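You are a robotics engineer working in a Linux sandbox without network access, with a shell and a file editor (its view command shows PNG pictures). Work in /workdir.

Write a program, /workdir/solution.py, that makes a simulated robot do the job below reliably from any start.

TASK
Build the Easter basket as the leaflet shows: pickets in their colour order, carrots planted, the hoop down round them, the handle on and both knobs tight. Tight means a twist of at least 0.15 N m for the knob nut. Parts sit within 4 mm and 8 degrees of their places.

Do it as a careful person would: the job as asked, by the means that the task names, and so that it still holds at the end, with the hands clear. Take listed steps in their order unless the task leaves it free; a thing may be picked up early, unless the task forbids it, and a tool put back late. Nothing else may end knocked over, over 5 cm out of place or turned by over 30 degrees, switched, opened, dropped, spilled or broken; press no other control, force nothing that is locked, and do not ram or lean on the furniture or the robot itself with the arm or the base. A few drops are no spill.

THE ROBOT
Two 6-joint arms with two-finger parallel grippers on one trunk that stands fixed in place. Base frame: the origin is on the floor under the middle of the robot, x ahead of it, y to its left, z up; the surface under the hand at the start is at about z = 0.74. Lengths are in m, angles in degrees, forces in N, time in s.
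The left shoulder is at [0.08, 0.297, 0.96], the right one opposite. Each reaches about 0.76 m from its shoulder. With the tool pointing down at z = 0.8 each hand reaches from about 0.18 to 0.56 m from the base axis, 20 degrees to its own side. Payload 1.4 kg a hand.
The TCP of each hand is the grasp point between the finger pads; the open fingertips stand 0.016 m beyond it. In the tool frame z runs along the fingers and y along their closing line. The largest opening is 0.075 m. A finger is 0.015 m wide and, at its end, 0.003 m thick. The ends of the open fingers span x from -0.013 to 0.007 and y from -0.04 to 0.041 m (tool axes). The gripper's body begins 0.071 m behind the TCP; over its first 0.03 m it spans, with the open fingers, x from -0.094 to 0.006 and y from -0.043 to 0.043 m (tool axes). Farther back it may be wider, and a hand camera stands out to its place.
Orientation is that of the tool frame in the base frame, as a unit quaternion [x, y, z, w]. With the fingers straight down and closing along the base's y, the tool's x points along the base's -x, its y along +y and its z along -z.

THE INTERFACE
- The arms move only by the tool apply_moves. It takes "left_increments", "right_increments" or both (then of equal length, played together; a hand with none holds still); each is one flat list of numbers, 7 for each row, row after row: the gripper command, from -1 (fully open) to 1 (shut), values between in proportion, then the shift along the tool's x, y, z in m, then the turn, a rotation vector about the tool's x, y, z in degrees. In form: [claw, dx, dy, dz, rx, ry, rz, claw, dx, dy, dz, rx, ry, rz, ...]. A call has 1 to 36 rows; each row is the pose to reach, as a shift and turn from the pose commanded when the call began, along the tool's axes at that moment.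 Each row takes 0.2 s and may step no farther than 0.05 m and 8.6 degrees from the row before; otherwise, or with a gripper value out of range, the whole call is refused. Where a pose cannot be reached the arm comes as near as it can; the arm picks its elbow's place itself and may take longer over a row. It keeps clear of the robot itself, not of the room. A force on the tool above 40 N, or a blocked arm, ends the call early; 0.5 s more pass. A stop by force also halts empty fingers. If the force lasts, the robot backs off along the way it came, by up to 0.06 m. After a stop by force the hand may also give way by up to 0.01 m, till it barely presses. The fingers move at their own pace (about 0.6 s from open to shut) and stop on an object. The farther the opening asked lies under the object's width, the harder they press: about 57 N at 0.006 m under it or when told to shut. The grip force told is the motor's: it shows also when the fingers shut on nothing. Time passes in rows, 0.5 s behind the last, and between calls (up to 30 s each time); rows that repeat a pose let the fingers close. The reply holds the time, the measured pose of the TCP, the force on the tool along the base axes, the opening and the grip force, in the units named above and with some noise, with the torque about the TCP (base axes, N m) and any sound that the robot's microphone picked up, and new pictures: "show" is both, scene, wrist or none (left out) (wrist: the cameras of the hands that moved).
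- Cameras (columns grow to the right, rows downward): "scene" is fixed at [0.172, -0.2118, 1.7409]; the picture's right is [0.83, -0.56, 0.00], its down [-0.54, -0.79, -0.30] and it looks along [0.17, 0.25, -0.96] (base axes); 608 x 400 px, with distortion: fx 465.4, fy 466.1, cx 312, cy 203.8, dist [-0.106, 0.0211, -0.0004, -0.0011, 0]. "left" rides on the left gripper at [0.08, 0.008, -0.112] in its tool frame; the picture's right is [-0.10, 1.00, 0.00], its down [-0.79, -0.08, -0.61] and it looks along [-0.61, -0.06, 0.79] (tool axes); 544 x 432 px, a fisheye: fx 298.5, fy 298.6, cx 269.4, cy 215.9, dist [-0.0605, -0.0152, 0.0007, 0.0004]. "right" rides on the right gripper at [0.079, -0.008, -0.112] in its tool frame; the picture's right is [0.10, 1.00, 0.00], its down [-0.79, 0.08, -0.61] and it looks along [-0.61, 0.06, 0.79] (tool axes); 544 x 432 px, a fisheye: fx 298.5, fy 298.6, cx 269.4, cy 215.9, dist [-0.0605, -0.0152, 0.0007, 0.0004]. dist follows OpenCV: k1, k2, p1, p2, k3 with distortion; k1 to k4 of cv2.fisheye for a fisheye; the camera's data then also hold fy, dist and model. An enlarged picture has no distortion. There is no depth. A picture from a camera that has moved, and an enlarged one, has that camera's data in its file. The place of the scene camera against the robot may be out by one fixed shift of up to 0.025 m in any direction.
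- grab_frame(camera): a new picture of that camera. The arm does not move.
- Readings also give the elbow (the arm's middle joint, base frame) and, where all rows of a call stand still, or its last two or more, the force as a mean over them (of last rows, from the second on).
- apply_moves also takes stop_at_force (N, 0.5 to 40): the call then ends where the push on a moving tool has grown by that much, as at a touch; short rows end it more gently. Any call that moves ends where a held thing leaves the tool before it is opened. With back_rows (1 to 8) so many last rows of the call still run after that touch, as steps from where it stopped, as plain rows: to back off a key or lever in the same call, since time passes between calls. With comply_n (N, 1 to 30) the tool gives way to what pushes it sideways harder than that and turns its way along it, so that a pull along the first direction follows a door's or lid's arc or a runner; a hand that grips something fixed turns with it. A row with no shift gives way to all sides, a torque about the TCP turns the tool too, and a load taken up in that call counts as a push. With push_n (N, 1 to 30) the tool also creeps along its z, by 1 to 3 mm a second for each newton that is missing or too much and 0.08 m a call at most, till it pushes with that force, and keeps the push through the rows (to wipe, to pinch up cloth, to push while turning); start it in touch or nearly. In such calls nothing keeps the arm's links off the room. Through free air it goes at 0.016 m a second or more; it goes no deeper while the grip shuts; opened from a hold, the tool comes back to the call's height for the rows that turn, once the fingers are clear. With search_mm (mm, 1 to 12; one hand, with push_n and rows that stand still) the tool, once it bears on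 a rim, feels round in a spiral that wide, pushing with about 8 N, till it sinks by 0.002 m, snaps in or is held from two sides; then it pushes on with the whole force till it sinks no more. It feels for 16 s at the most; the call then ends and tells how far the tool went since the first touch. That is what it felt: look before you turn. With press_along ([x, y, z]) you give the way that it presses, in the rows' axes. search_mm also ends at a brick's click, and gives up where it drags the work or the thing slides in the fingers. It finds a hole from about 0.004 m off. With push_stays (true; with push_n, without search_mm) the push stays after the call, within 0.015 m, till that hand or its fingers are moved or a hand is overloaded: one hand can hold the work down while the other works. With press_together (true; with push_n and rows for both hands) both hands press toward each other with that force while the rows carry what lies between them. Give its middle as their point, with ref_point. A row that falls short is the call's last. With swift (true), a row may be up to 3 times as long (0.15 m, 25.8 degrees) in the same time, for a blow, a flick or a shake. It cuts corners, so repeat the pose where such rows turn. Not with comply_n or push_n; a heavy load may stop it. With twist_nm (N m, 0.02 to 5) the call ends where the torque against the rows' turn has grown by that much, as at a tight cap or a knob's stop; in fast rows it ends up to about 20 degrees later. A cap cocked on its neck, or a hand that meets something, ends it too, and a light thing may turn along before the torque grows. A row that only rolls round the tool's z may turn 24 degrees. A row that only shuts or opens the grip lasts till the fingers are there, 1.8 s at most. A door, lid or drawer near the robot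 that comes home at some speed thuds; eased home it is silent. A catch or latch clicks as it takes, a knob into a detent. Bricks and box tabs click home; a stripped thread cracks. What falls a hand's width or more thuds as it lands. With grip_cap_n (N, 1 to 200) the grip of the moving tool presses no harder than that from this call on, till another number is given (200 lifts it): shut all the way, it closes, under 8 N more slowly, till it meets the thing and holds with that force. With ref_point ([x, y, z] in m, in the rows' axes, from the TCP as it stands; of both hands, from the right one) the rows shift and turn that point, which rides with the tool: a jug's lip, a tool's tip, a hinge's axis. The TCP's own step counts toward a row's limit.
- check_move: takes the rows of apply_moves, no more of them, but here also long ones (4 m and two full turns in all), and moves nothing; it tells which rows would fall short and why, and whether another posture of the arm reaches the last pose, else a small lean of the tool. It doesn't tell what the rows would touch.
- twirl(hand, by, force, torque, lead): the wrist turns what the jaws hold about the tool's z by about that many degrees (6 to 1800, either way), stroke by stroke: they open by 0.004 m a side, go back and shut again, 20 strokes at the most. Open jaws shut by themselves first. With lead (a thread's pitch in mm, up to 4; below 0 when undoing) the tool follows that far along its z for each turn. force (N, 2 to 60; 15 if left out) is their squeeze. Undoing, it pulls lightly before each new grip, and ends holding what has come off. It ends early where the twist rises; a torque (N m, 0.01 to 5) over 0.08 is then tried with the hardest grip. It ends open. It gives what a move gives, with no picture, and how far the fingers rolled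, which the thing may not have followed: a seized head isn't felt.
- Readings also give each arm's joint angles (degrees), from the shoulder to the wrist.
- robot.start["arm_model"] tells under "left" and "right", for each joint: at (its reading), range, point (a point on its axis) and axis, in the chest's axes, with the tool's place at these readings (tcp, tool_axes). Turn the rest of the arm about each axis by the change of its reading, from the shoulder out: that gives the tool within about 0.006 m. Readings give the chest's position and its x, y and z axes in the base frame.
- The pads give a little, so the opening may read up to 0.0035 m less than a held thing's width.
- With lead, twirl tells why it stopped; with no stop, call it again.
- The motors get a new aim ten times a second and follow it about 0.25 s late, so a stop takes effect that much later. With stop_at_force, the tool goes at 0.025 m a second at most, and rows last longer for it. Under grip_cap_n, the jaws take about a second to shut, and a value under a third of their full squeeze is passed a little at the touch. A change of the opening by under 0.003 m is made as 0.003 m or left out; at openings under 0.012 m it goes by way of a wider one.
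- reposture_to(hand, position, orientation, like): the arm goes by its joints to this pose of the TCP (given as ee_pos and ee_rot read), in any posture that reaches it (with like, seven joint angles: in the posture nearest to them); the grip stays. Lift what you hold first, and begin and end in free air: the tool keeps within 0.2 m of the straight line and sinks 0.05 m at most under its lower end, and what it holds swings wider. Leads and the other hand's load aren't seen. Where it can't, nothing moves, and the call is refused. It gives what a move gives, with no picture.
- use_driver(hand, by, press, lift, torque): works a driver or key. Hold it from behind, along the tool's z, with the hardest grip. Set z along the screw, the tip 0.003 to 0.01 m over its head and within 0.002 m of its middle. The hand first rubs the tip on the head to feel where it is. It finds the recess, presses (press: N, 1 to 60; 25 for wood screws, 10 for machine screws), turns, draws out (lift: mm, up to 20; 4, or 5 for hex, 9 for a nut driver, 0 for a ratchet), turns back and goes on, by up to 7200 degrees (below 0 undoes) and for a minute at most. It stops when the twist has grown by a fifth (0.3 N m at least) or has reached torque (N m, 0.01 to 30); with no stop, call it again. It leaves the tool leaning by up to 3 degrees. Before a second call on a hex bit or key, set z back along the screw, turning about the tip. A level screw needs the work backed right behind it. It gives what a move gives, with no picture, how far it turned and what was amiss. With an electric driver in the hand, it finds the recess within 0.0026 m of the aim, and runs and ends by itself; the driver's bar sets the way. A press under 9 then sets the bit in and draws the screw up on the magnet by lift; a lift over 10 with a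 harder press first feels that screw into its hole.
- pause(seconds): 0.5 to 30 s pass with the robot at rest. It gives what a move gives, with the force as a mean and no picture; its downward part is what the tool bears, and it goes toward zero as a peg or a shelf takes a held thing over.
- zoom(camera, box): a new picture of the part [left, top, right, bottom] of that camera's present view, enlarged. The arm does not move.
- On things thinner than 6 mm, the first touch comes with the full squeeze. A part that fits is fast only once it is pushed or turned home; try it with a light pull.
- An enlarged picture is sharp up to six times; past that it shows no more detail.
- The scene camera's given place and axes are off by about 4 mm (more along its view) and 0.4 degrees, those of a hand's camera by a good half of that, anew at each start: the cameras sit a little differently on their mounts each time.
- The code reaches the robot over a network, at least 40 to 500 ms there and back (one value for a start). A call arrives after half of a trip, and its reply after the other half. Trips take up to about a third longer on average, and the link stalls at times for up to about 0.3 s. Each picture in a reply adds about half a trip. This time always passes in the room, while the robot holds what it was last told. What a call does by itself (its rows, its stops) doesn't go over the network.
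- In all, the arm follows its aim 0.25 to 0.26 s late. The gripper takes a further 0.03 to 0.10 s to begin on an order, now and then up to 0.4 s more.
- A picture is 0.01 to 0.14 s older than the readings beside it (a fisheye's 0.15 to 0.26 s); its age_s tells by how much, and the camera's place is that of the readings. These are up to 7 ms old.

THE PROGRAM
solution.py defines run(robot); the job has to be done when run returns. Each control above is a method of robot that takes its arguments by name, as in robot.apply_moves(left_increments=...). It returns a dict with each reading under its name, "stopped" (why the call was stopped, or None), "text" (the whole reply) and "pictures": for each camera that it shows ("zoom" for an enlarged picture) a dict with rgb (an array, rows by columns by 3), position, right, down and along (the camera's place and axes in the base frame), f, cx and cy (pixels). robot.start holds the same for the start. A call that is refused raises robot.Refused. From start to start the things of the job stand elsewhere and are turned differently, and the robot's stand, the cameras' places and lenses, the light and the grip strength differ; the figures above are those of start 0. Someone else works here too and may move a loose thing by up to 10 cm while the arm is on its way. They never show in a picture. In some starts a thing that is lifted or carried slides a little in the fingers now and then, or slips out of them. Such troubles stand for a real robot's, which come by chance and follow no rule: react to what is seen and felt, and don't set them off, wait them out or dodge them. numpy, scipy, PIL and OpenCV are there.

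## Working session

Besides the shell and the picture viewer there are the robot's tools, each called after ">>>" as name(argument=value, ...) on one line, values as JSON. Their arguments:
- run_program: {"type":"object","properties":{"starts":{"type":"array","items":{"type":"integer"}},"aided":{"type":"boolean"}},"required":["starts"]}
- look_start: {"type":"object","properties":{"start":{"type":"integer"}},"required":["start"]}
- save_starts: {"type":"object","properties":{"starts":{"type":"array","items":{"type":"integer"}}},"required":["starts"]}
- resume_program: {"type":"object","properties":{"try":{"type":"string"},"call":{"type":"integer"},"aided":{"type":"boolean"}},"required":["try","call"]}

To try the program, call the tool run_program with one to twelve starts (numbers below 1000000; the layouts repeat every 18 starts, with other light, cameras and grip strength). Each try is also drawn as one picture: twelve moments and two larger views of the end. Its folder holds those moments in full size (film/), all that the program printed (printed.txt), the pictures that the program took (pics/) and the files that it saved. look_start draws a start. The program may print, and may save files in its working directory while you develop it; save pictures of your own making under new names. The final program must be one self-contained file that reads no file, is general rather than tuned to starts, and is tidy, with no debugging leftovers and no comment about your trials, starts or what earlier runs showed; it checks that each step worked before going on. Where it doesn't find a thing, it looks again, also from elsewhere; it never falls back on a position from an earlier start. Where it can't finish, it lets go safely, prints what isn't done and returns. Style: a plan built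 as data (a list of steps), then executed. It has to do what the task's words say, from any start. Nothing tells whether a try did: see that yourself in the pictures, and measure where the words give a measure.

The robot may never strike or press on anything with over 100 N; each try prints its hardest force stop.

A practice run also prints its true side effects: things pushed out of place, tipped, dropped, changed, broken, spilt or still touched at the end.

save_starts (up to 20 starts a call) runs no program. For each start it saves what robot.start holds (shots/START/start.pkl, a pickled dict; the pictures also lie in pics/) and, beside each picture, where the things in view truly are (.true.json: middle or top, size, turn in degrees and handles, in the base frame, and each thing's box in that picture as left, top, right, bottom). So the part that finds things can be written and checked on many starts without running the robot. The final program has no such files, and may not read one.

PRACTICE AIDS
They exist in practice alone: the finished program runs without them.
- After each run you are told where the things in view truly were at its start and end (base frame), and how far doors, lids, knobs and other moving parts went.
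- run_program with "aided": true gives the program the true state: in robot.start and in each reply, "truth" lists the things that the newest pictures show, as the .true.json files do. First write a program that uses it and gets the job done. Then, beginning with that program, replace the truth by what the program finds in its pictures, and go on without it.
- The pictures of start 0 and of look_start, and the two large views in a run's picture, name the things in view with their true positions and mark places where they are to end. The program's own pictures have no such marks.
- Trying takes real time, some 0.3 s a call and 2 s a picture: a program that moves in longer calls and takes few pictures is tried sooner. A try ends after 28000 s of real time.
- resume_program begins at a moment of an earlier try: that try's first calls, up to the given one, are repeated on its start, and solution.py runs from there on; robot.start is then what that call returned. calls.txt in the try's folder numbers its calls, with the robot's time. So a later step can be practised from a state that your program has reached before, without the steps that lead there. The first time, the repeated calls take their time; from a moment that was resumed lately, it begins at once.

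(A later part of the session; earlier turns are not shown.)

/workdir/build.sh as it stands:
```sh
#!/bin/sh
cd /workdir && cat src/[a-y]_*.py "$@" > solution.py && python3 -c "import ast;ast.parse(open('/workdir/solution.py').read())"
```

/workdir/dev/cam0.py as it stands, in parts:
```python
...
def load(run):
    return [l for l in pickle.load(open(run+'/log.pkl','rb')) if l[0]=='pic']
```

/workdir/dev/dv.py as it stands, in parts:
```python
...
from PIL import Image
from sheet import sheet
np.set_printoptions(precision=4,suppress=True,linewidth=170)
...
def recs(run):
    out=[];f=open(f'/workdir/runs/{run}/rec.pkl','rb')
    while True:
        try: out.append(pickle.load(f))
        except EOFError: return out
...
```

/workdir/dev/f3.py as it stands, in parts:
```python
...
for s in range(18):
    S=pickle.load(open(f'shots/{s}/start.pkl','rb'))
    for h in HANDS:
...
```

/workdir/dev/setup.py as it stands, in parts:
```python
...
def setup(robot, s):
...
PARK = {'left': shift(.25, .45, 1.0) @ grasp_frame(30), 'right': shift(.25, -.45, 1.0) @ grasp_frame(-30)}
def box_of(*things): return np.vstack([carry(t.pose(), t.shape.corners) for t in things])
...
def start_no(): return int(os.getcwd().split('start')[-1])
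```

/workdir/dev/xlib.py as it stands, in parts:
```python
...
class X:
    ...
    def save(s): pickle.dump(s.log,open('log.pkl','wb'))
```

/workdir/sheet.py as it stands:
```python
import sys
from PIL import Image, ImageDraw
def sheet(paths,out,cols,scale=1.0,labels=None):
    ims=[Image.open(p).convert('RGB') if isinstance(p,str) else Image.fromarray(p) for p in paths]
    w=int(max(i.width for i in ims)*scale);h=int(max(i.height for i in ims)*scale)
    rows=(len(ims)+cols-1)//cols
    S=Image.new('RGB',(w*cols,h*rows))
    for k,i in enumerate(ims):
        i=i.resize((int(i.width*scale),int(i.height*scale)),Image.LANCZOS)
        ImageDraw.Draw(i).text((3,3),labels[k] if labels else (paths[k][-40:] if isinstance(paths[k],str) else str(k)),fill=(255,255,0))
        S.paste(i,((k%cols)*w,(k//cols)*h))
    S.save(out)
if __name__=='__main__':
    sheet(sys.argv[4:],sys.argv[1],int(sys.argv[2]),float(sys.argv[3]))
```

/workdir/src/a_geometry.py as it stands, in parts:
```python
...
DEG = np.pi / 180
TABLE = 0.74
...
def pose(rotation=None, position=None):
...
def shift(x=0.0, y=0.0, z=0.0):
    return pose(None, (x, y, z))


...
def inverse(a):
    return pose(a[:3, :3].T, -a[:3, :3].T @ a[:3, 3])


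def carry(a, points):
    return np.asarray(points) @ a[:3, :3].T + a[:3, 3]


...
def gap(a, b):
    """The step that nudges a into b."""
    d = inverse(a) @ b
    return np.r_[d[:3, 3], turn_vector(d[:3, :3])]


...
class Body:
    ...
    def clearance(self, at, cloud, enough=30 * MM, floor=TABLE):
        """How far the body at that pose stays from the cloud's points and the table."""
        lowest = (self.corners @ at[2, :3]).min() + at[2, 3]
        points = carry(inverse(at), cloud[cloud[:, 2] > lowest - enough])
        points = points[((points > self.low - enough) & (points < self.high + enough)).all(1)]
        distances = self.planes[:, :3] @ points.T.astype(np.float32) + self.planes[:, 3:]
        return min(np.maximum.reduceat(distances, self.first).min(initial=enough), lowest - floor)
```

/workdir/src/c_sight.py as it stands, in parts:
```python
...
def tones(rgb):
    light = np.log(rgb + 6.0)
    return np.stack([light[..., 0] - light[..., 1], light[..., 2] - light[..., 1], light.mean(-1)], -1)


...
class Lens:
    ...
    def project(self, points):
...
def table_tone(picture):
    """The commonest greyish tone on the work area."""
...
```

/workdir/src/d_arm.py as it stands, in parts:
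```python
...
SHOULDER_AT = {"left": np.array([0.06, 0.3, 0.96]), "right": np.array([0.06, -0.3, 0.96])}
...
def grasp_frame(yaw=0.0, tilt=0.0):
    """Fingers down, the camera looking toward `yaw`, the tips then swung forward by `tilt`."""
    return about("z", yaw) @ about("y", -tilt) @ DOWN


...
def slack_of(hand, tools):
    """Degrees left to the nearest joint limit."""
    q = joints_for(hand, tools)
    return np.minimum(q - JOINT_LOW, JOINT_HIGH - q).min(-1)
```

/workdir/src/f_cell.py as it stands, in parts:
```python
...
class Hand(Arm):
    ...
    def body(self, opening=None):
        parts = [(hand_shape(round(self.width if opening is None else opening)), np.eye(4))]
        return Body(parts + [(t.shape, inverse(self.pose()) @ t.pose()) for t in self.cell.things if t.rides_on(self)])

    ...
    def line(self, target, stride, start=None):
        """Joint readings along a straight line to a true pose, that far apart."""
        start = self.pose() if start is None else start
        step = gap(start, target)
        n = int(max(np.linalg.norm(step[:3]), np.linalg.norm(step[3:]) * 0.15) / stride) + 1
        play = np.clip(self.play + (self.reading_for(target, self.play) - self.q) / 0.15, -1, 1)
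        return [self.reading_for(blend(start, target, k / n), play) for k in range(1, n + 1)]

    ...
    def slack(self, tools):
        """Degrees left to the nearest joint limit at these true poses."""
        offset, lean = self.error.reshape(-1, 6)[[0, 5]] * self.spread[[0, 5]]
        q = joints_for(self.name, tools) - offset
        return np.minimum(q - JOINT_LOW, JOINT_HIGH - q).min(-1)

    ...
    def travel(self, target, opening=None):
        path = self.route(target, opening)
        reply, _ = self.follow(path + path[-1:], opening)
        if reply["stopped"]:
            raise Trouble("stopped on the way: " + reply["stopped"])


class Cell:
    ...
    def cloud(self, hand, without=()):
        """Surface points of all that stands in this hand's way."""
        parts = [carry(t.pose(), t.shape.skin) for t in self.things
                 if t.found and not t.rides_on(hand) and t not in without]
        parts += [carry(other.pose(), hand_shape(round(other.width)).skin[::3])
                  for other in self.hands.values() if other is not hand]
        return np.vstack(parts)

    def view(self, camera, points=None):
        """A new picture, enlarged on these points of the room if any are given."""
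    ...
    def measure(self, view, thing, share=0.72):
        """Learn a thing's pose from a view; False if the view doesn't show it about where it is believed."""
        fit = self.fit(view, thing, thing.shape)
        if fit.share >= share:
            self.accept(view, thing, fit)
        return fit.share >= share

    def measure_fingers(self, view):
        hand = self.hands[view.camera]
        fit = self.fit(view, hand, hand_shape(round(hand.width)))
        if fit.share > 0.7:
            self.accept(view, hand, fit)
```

View /workdir/runs/011_start23/film.png

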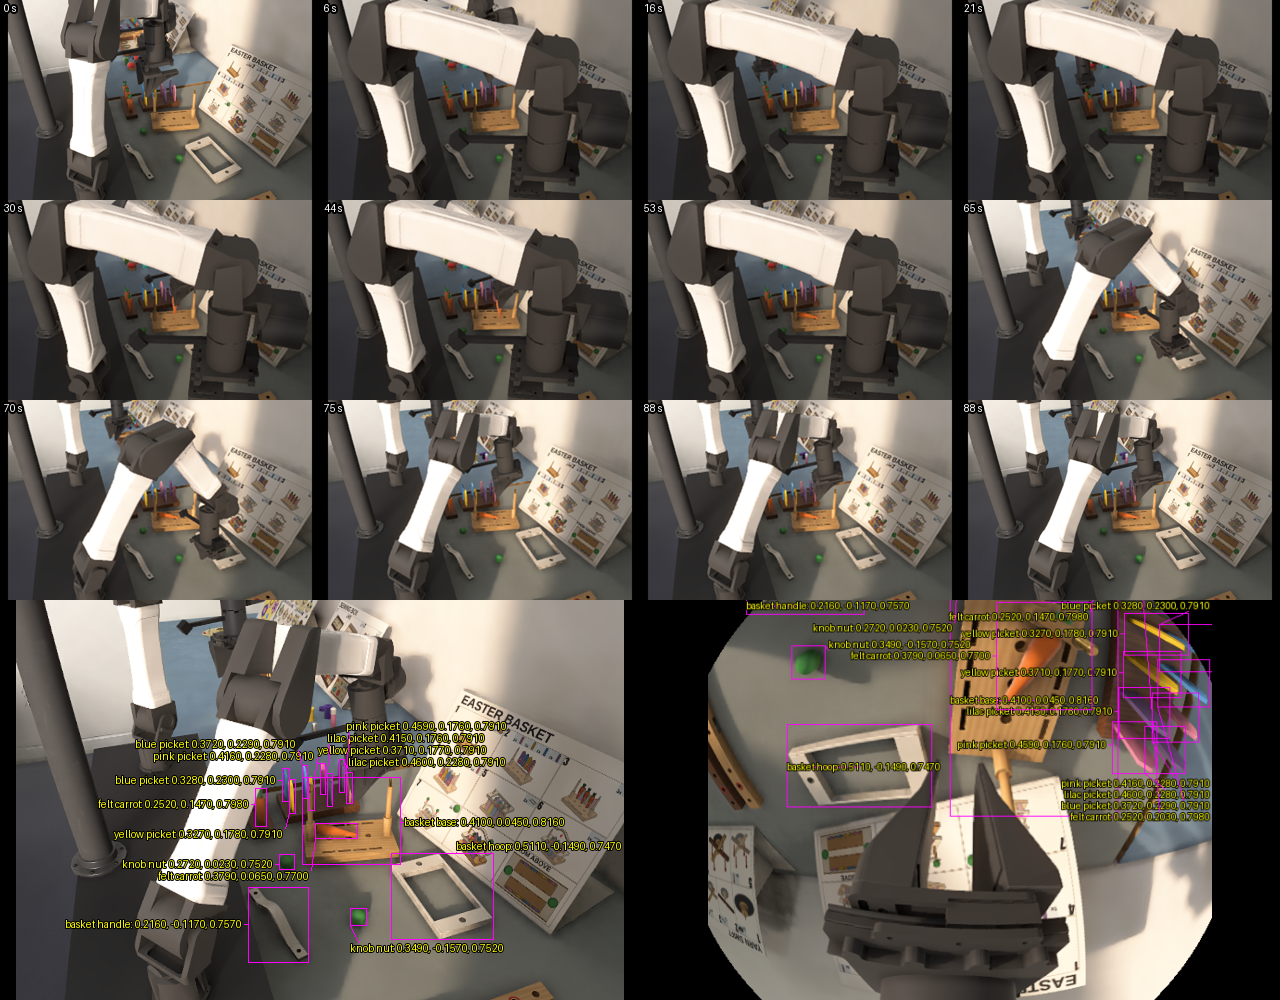

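```bash
cd /workdir; R=runs/011_start23/ov; python3 sheet.py v/s.png 3 0.75 $R/010.jpg $R/012.jpg $R/017.jpg $R/019.jpg $R/031.jpg $R/033.jpg
```

```text
(no output)
```

View /workdir/v/s.png

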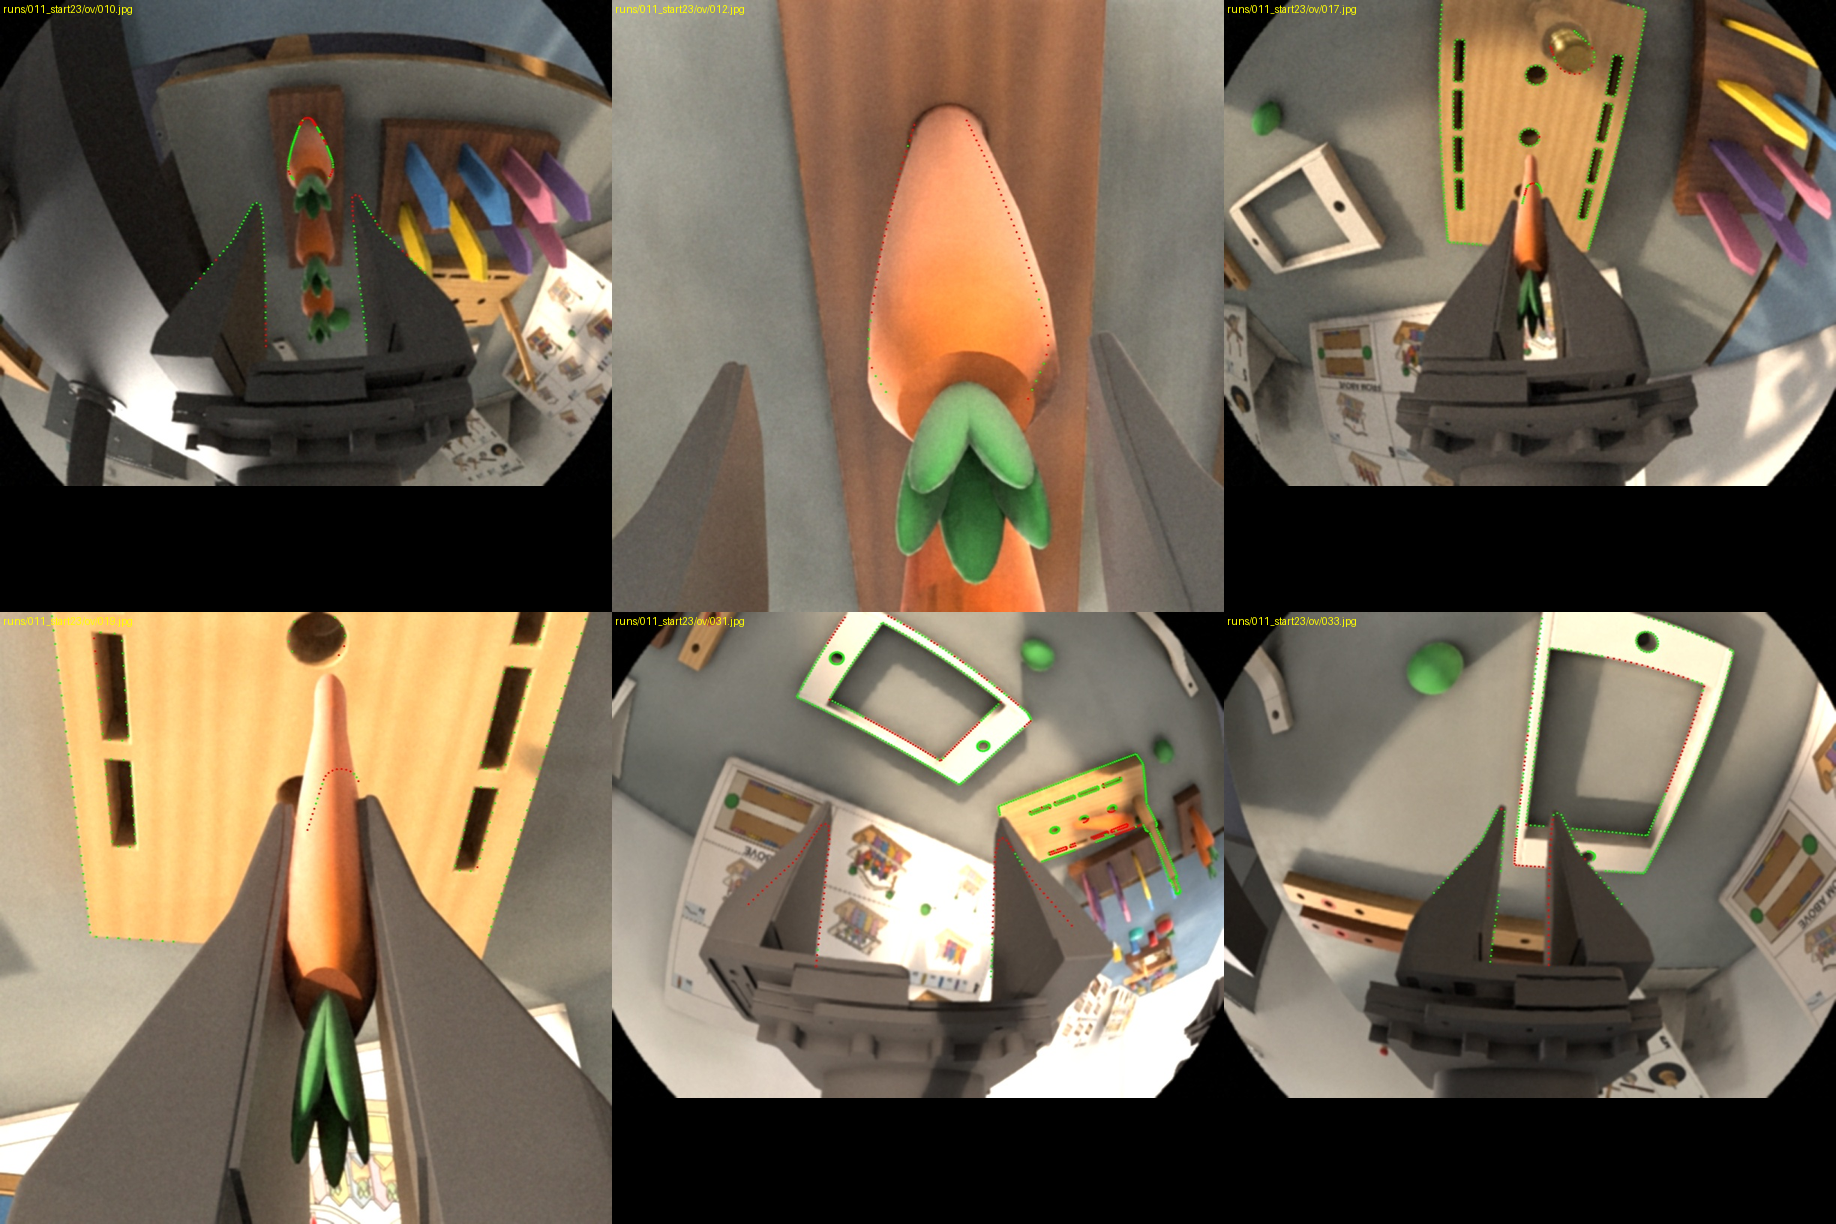

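```bash
cd /workdir; cat > dev/h1.py <<'E'
from dv import *
ims=[]
for s in range(18):
    st=pickle.load(open(f'shots/{s}/start.pkl','rb')); p=st['pictures']['scene']; L=Lens(p)
    k=2.5e-3; xs=np.arange(.95,.1,-k); ys=np.arange(.55,-.55,-k)
    g=np.stack(np.broadcast_arrays(xs[:,None],ys[None],TABLE),-1)
    im=cv2.remap(p['rgb'],L.project(carry(inverse(L.told),g)).astype(np.float32),None,cv2.INTER_CUBIC)
    im=np.clip(im*1.3,0,255).astype(np.uint8)
    for x in (.3,.4,.5,.6,.7): cv2.line(im,(0,int((.95-x)/k)),(12,int((.95-x)/k)),(255,255,0)); cv2.putText(im,str(x),(14,int((.95-x)/k)),0,.35,(255,255,0))
    cv2.putText(im,str(s),(5,20),0,.7,(255,0,0),2); ims.append(im)
Image.fromarray(np.vstack([np.hstack(ims[i:i+4]) for i in (0,4,8,12)])).save('v/s.png')
E
cd dev && sed -i 's/^from sheet import sheet/sys.path.insert(0,"\/workdir"); from sheet import sheet/' dv.py; cd ..; python3 dev/h1.py
```

```text
(no output)
```

View /workdir/v/s.png

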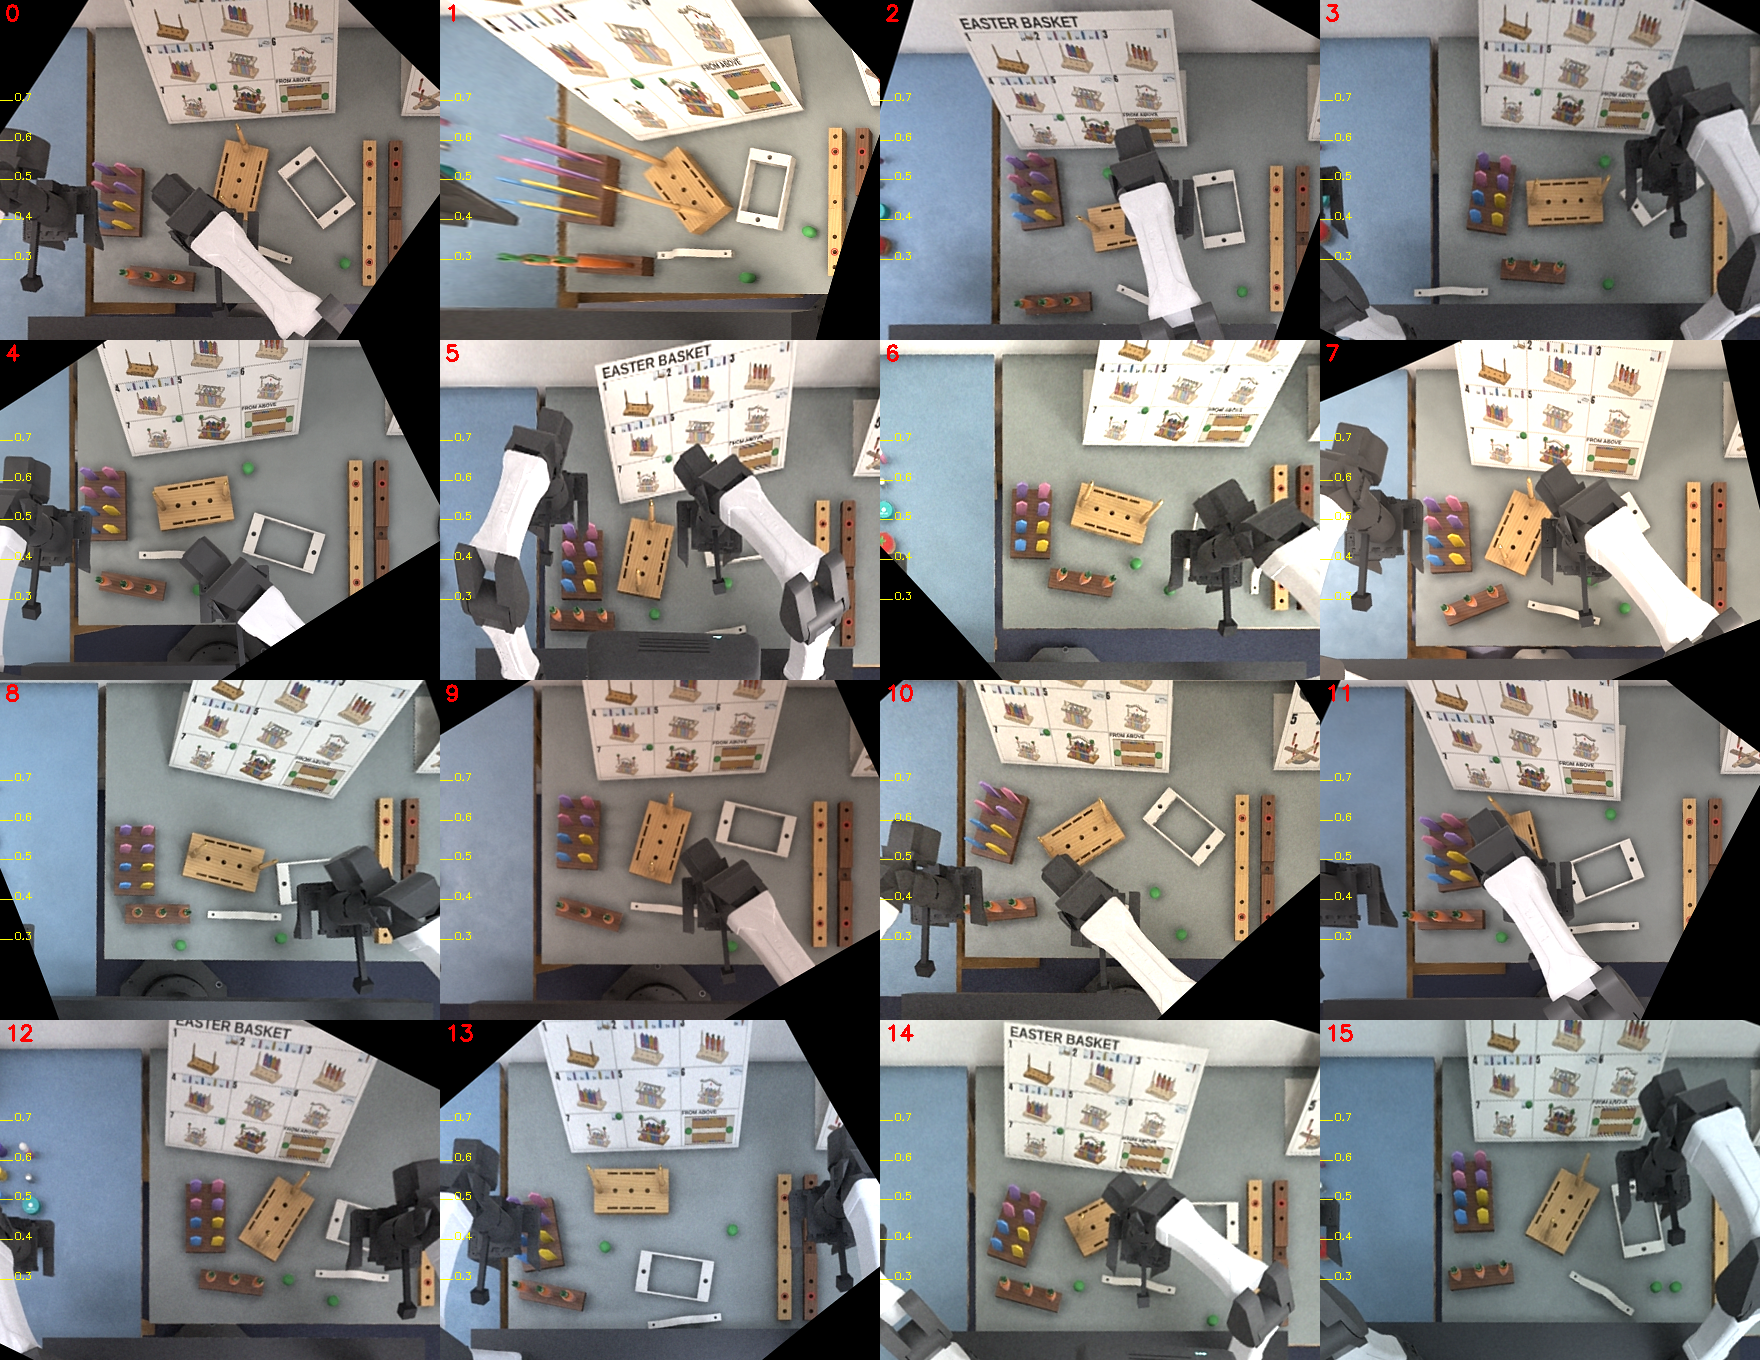

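```bash
cd /workdir; cat > dev/h2.py <<'E'
from dv import *
for run in ('011_start23','009_start5'):
  for n,(m,kw,r) in enumerate(recs(run)):
    for k,p in r['pictures'].items():
        t=tones(cv2.GaussianBlur(p['rgb'].astype(np.float32),(0,0),1))
        print(n,k,kw.get('camera'),p['rgb'].shape,'table',table_tone(p).round(2),'mean',p['rgb'].mean().round(),'p99',np.percentile(p['rgb'],[50,99]), 'sat',(p['rgb'].max(-1)>250).mean().round(3))
    if n>36: break
E
python3 dev/h2.py
```

```text
0 scene None (400, 608, 3) table [ 0.08 -0.13  4.8 ] mean 108.0 p99 [ 92. 251.] sat 0.034
0 right None (432, 544, 3) table [ 0.03 -0.09  4.46] mean 93.0 p99 [ 79. 255.] sat 0.06
0 left None (432, 544, 3) table [ 0.01 -0.09  4.37] mean 84.0 p99 [ 77. 238.] sat 0.0
3 left left (432, 544, 3) table [ 0.06 -0.13  4.87] mean 98.0 p99 [ 93. 251.] sat 0.026
5 left left (432, 544, 3) table [ 0.06 -0.14  4.78] mean 88.0 p99 [ 82. 226.] sat 0.0
7 left left (432, 544, 3) table [ 0.06 -0.14  4.84] mean 103.0 p99 [ 98. 245.] sat 0.006
8 left left (432, 544, 3) table [ 0.06 -0.14  4.91] mean 111.0 p99 [106. 255.] sat 0.071
10 left left (432, 544, 3) table [ 0.01 -0.08  4.38] mean 62.0 p99 [ 54. 221.] sat 0.0
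12 zoom left (544, 544, 3) table [ 0.   -0.04  4.65] mean 99.0 p99 [ 99. 229.] sat 0.0
17 left left (432, 544, 3) table [ 0.06 -0.14  4.76] mean 83.0 p99 [ 76. 205.] sat 0.0
19 zoom left (544, 544, 3) table [ 0.11 -0.11  4.43] mean 116.0 p99 [ 98. 234.] sat 0.0
26 left left (432, 544, 3) table [ 0.06 -0.14  4.78] mean 87.0 p99 [ 79. 223.] sat 0.0
29 right right (432, 544, 3) table [ 0.07 -0.13  4.94] mean 109.0 p99 [ 94. 255.] sat 0.057
31 right right (432, 544, 3) table [ 0.02 -0.08  4.58] mean 114.0 p99 [ 98. 255.] sat 0.07
33 right right (432, 544, 3) table [ 0.07 -0.13  4.87] mean 88.0 p99 [ 84. 224.] sat 0.002
35 zoom right (544, 544, 3) table [ 0.07 -0.13  4.95] mean 127.0 p99 [127. 250.] sat 0.027
0 scene None (400, 608, 3) table [ 0.01 -0.03  4.61] mean 107.0 p99 [102. 218.] sat 0.002
0 right None (432, 544, 3) table [-0.01 -0.02  4.55] mean 84.0 p99 [ 83. 172.] sat 0.0
0 left None (432, 544, 3) table [ 0.02 -0.04  4.52] mean 79.0 p99 [ 79. 169.] sat 0.0
3 left left (432, 544, 3) table [ 0.02 -0.04  4.43] mean 74.0 p99 [ 75. 148.] sat 0.0
5 left left (432, 544, 3) table [ 0.02 -0.04  4.5 ] mean 77.0 p99 [ 76. 161.] sat 0.0
7 left left (432, 544, 3) table [ 0.02 -0.04  4.48] mean 84.0 p99 [ 82. 163.] sat 0.0
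9 zoom left (544, 544, 3) table [ 0.02 -0.04  4.83] mean 88.0 p99 [ 90. 186.] sat 0.0
14 zoom left (544, 544, 3) table [ 0.02 -0.04  4.74] mean 100.0 p99 [105. 189.] sat 0.0
16 zoom left (544, 544, 3) table [ 0.03 -0.04  4.56] mean 94.0 p99 [ 88. 166.] sat 0.0
19 zoom left (544, 544, 3) table [ 0.03 -0.04  4.56] mean 91.0 p99 [ 86. 162.] sat 0.0
22 zoom left (544, 544, 3) table [ 0.03 -0.04  4.56] mean 90.0 p99 [ 84. 160.] sat 0.0
26 zoom left (544, 544, 3) table [ 0.02 -0.04  4.64] mean 91.0 p99 [ 93. 178.] sat 0.0
28 zoom left (544, 544, 3) table [ 0.02 -0.04  4.61] mean 77.0 p99 [ 80. 172.] sat 0.0
33 zoom left (544, 544, 3) table [ 0.02 -0.04  4.63] mean 86.0 p99 [ 87. 167.] sat 0.0
35 zoom left (544, 544, 3) table [ 0.02 -0.04  4.59] mean 89.0 p99 [ 84. 158.] sat 0.0
```

```bash
cd /workdir; cat > dev/h3.py <<'E'
from dv import *
R=recs('011_start23'); 
ims=[]
for n in (10,12,17,19,33,35):
    p=list(R[n][2]['pictures'].values())[0]; ims.append(np.pad(p['rgb'],((0,544-p['rgb'].shape[0]),(0,0),(0,0)))); print({k:v for k,v in p.items() if k not in('rgb','position','right','down','along')}, R[n][1])
Image.fromarray(np.vstack([np.hstack(ims[::2]),np.hstack(ims[1::2])])).save('v/s.png')
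E
python3 dev/h3.py
```

```text
{'f': 298.5, 'cx': 269.4, 'cy': 215.9, 'fy': 298.6, 'dist': array([-0.0605, -0.0152,  0.0007,  0.0004]), 'model': 'fisheye', 'age_s': 0.255} {'camera': 'left'}
{'f': 1081.1, 'cx': 261.1, 'cy': 451.8, 'age_s': 0.245} {'camera': 'left', 'box': [203, 102, 341, 240]}
{'f': 298.5, 'cx': 269.4, 'cy': 215.9, 'fy': 298.6, 'dist': array([-0.0605, -0.0152,  0.0007,  0.0004]), 'model': 'fisheye', 'age_s': 0.26} {'camera': 'left'}
{'f': 807.2, 'cx': 282.6, 'cy': 273.1, 'age_s': 0.255} {'camera': 'left', 'box': [174, 123, 358, 308]}
{'f': 298.5, 'cx': 269.4, 'cy': 215.9, 'fy': 298.6, 'dist': array([-0.0605, -0.0152,  0.0007,  0.0004]), 'model': 'fisheye', 'age_s': 0.164} {'camera': 'right'}
{'f': 218.1, 'cx': 76.0, 'cy': 467.6, 'age_s': 0.184} {'camera': 'right', 'box': [221, 0, 509, 287]}
```

View /workdir/v/s.png

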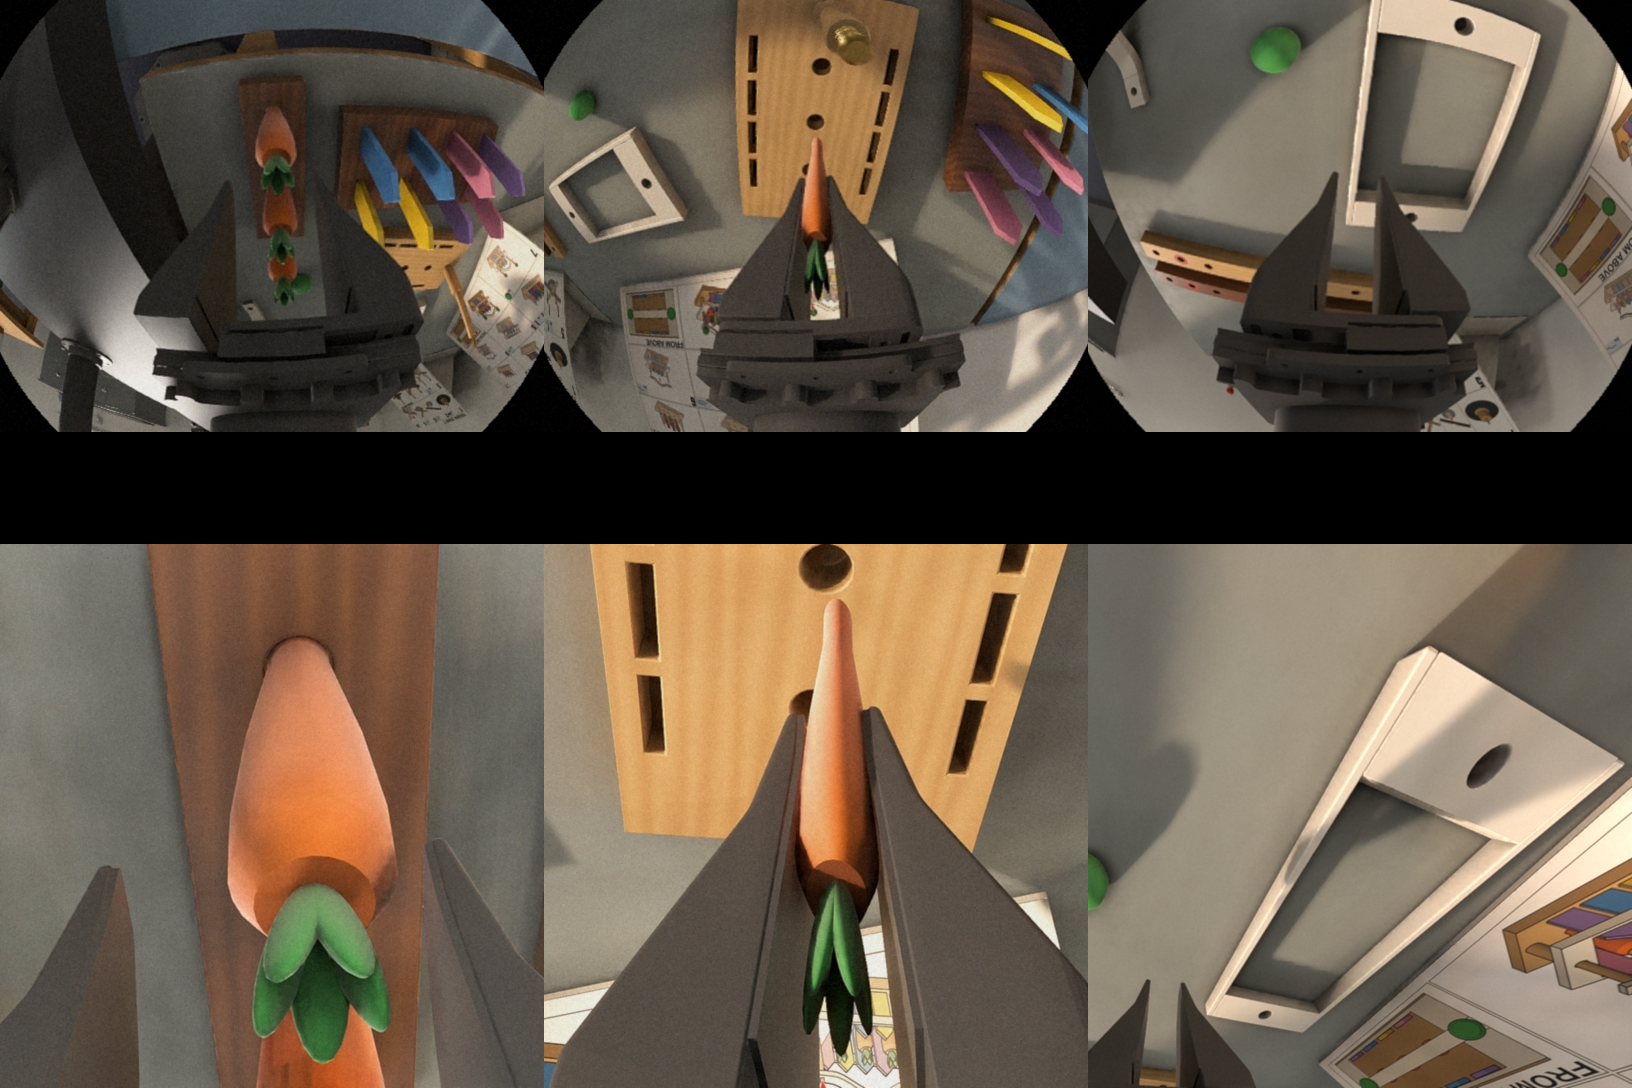

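```bash
cd /workdir; python3 - <<'E'
import pickle,numpy as np
for s in range(18):
    st=pickle.load(open(f'shots/{s}/start.pkl','rb')); print(s,st['left_ee_pos'],st['right_ee_pos'],st['left_ee_rot'],st['left_width'],st['chest position'] if 'chest position' in st else '')
E
cat > dev/x4.py <<'E'

def run(robot):
    s = start_no(); cell, th = setup(robot, s % 18); robot = cell.robot
    H = cell.hands; tags = {}
    def pic(h, tag, pts=None):
        v = cell.view(h.name, pts); tags[robot.n] = tag; pickle.dump(tags, open('tags.pkl', 'wb')); return v
    R = H['right']; R.travel(PARK['right'])
    for name, side in (('left', 1), ('right', -1)):
        h = H[name]
        for x, y, yaw, tilt in ((.30, .23, 0, -8), (.28, .05, -15, -10), (.42, .12, -10, 12)):
            h.travel(shift(x, side * y, .97) @ grasp_frame(side * yaw, tilt)); v = pic(h, 'lookout'); cell.measure_fingers(v)
            for n in ('base', 'rack', 'crack', 'hoop'): cell.measure(v, th[n])
        if name == 'right':
            b = th['base'].pose()[:3, 3]; h.travel(shift(.42, -.15, .97) @ grasp_frame(10, 35)); pic(h, 'leaflet'); 
        for n in ('nut0', 'nut1', 'handle', 'hoop', 'carrot1', 'lilac4', 'base'):
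            t = th[n]; top = box_of(t)[:, 2].max(); p = t.pose()[:3, 3]
            if (p[1] > -.03) != (name == 'left'): continue
            out = np.degrees(np.arctan2(*(p - SHOULDER_AT[name])[[1, 0]]))
            for tilt in (5, 15, 25, 35, 45):
                T = shift(p[0], p[1], top) @ grasp_frame(out + 20, tilt) @ shift(z=-.035)
                if h.slack(T) > 4 and h.body(40).clearance(T, cell.cloud(h)) > .012:
                    try: h.travel(T, 40)
                    except Trouble: continue
                    pic(h, n); pic(h, n + ' zoom', box_of(t)); break
        h.travel(PARK[name], 75)
    if s == 36:
        h = H['right']
        for yaw, tilt in ((0, 0), (0, -20), (0, 20), (80, 0), (-60, 0)):
            for z in (.76, .85, .97):
                line = ''
                for y in (-.4, -.3, -.2, -.1, 0, .1):
                    best = None
                    for x in (.27, .24, .21, .18, .15):
                        T = shift(x, y, z) @ grasp_frame(yaw, tilt)
                        if slack_of('right', T) < 1: continue
                        g = gap(h.aim, T); mid = gap(h.aim, shift(.33, -.25, .92) @ grasp_frame(yaw, tilt))
                        r = robot.r.check_move(right_increments=[float(v) for v in (-1, *mid[:3], *mid[3:] / DEG, -1, *g[:3], *g[3:] / DEG)])
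                        if 'every row is in reach' not in r['text']: best = '%s!' % x; last = r; break
                        best = x
                    line += '%8s' % best
                print(yaw, tilt, z, line)
        print(last)
E
./build.sh dev/rec.py dev/setup.py dev/x4.py
```

```text
0 [0.304, 0.2549, 0.9653] [0.2688, -0.0453, 0.9657] [0.0, 1.0, 0.003, 0.005] 0.075 [-0.0001, -0.0001, 0.96]
1 [0.2776, 0.4467, 0.9635] [0.2868, -0.1715, 1.0127] [-0.003, 1.0, 0.007, -0.004] 0.0749 [-0.0001, 0.0001, 0.96]
2 [0.2807, 0.434, 0.9635] [0.3394, -0.2007, 0.9658] [-0.004, 1.0, 0.003, -0.003] 0.075 [-0.0, 0.0001, 0.96]
3 [0.2746, 0.4431, 0.991] [0.3403, -0.2012, 0.9659] [0.0, 1.0, 0.005, -0.003] 0.075 [0.0001, -0.0001, 0.96]
4 [0.3688, 0.2859, 0.9642] [0.2701, -0.0346, 0.9655] [0.001, 1.0, -0.003, 0.011] 0.075 [-0.0002, 0.0001, 0.9598]
5 [0.3727, 0.2161, 0.9658] [0.323, -0.0909, 0.9658] [0.001, 1.0, 0.004, 0.003] 0.0751 [-0.0002, -0.0001, 0.9599]
6 [0.2584, 0.4706, 1.003] [0.3082, -0.1275, 0.965] [-0.004, 1.0, 0.004, -0.001] 0.075 [-0.0, 0.0002, 0.9599]
7 [0.3235, 0.2279, 1.0162] [0.3178, -0.0934, 0.9669] [0.0, 1.0, -0.008, 0.008] 0.075 [-0.0001, 0.0001, 0.96]
8 [0.2407, 0.4906, 0.9637] [0.3131, -0.1154, 0.9665] [-0.003, 1.0, 0.007, -0.006] 0.0749 [-0.0002, -0.0002, 0.96]
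9 [0.2484, 0.4789, 0.9998] [0.3223, -0.09, 0.9667] [-0.002, 1.0, 0.003, -0.002] 0.0751 [0.0001, 0.0001, 0.9601]
10 [0.312, 0.2407, 0.9652] [0.2687, -0.0421, 0.9667] [0.002, 1.0, -0.004, 0.002] 0.0749 [0.0002, 0.0002, 0.9602]
11 [0.3148, 0.2298, 0.9983] [0.3224, -0.0868, 0.9662] [0.0, 1.0, -0.004, -0.011] 0.075 [-0.0002, -0.0001, 0.9599]
12 [0.2941, 0.4158, 0.9669] [0.3035, -0.2505, 0.9918] [-0.004, 1.0, 0.01, -0.003] 0.075 [0.0001, 0.0, 0.96]
13 [0.2784, 0.283, 0.9648] [0.3077, -0.2995, 0.964] [0.0, 1.0, -0.006, 0.012] 0.075 [-0.0, 0.0, 0.96]
14 [0.2365, 0.4931, 1.0135] [0.2686, -0.0579, 0.9659] [-0.001, 1.0, 0.011, -0.004] 0.075 [-0.0001, 0.0001, 0.96]
15 [0.2676, 0.4585, 0.9633] [0.3547, -0.1777, 0.9659] [-0.002, 1.0, 0.005, -0.004] 0.0749 [0.0001, -0.0, 0.9601]
16 [0.2657, 0.4639, 0.9866] [0.3056, -0.1326, 0.9654] [-0.002, 1.0, 0.004, 0.002] 0.075 [-0.0001, 0.0001, 0.9599]
17 [0.3174, 0.234, 0.9651] [0.2702, -0.0504, 0.966] [0.001, 1.0, -0.004, 0.003] 0.0749 [0.0002, -0.0, 0.96]
```

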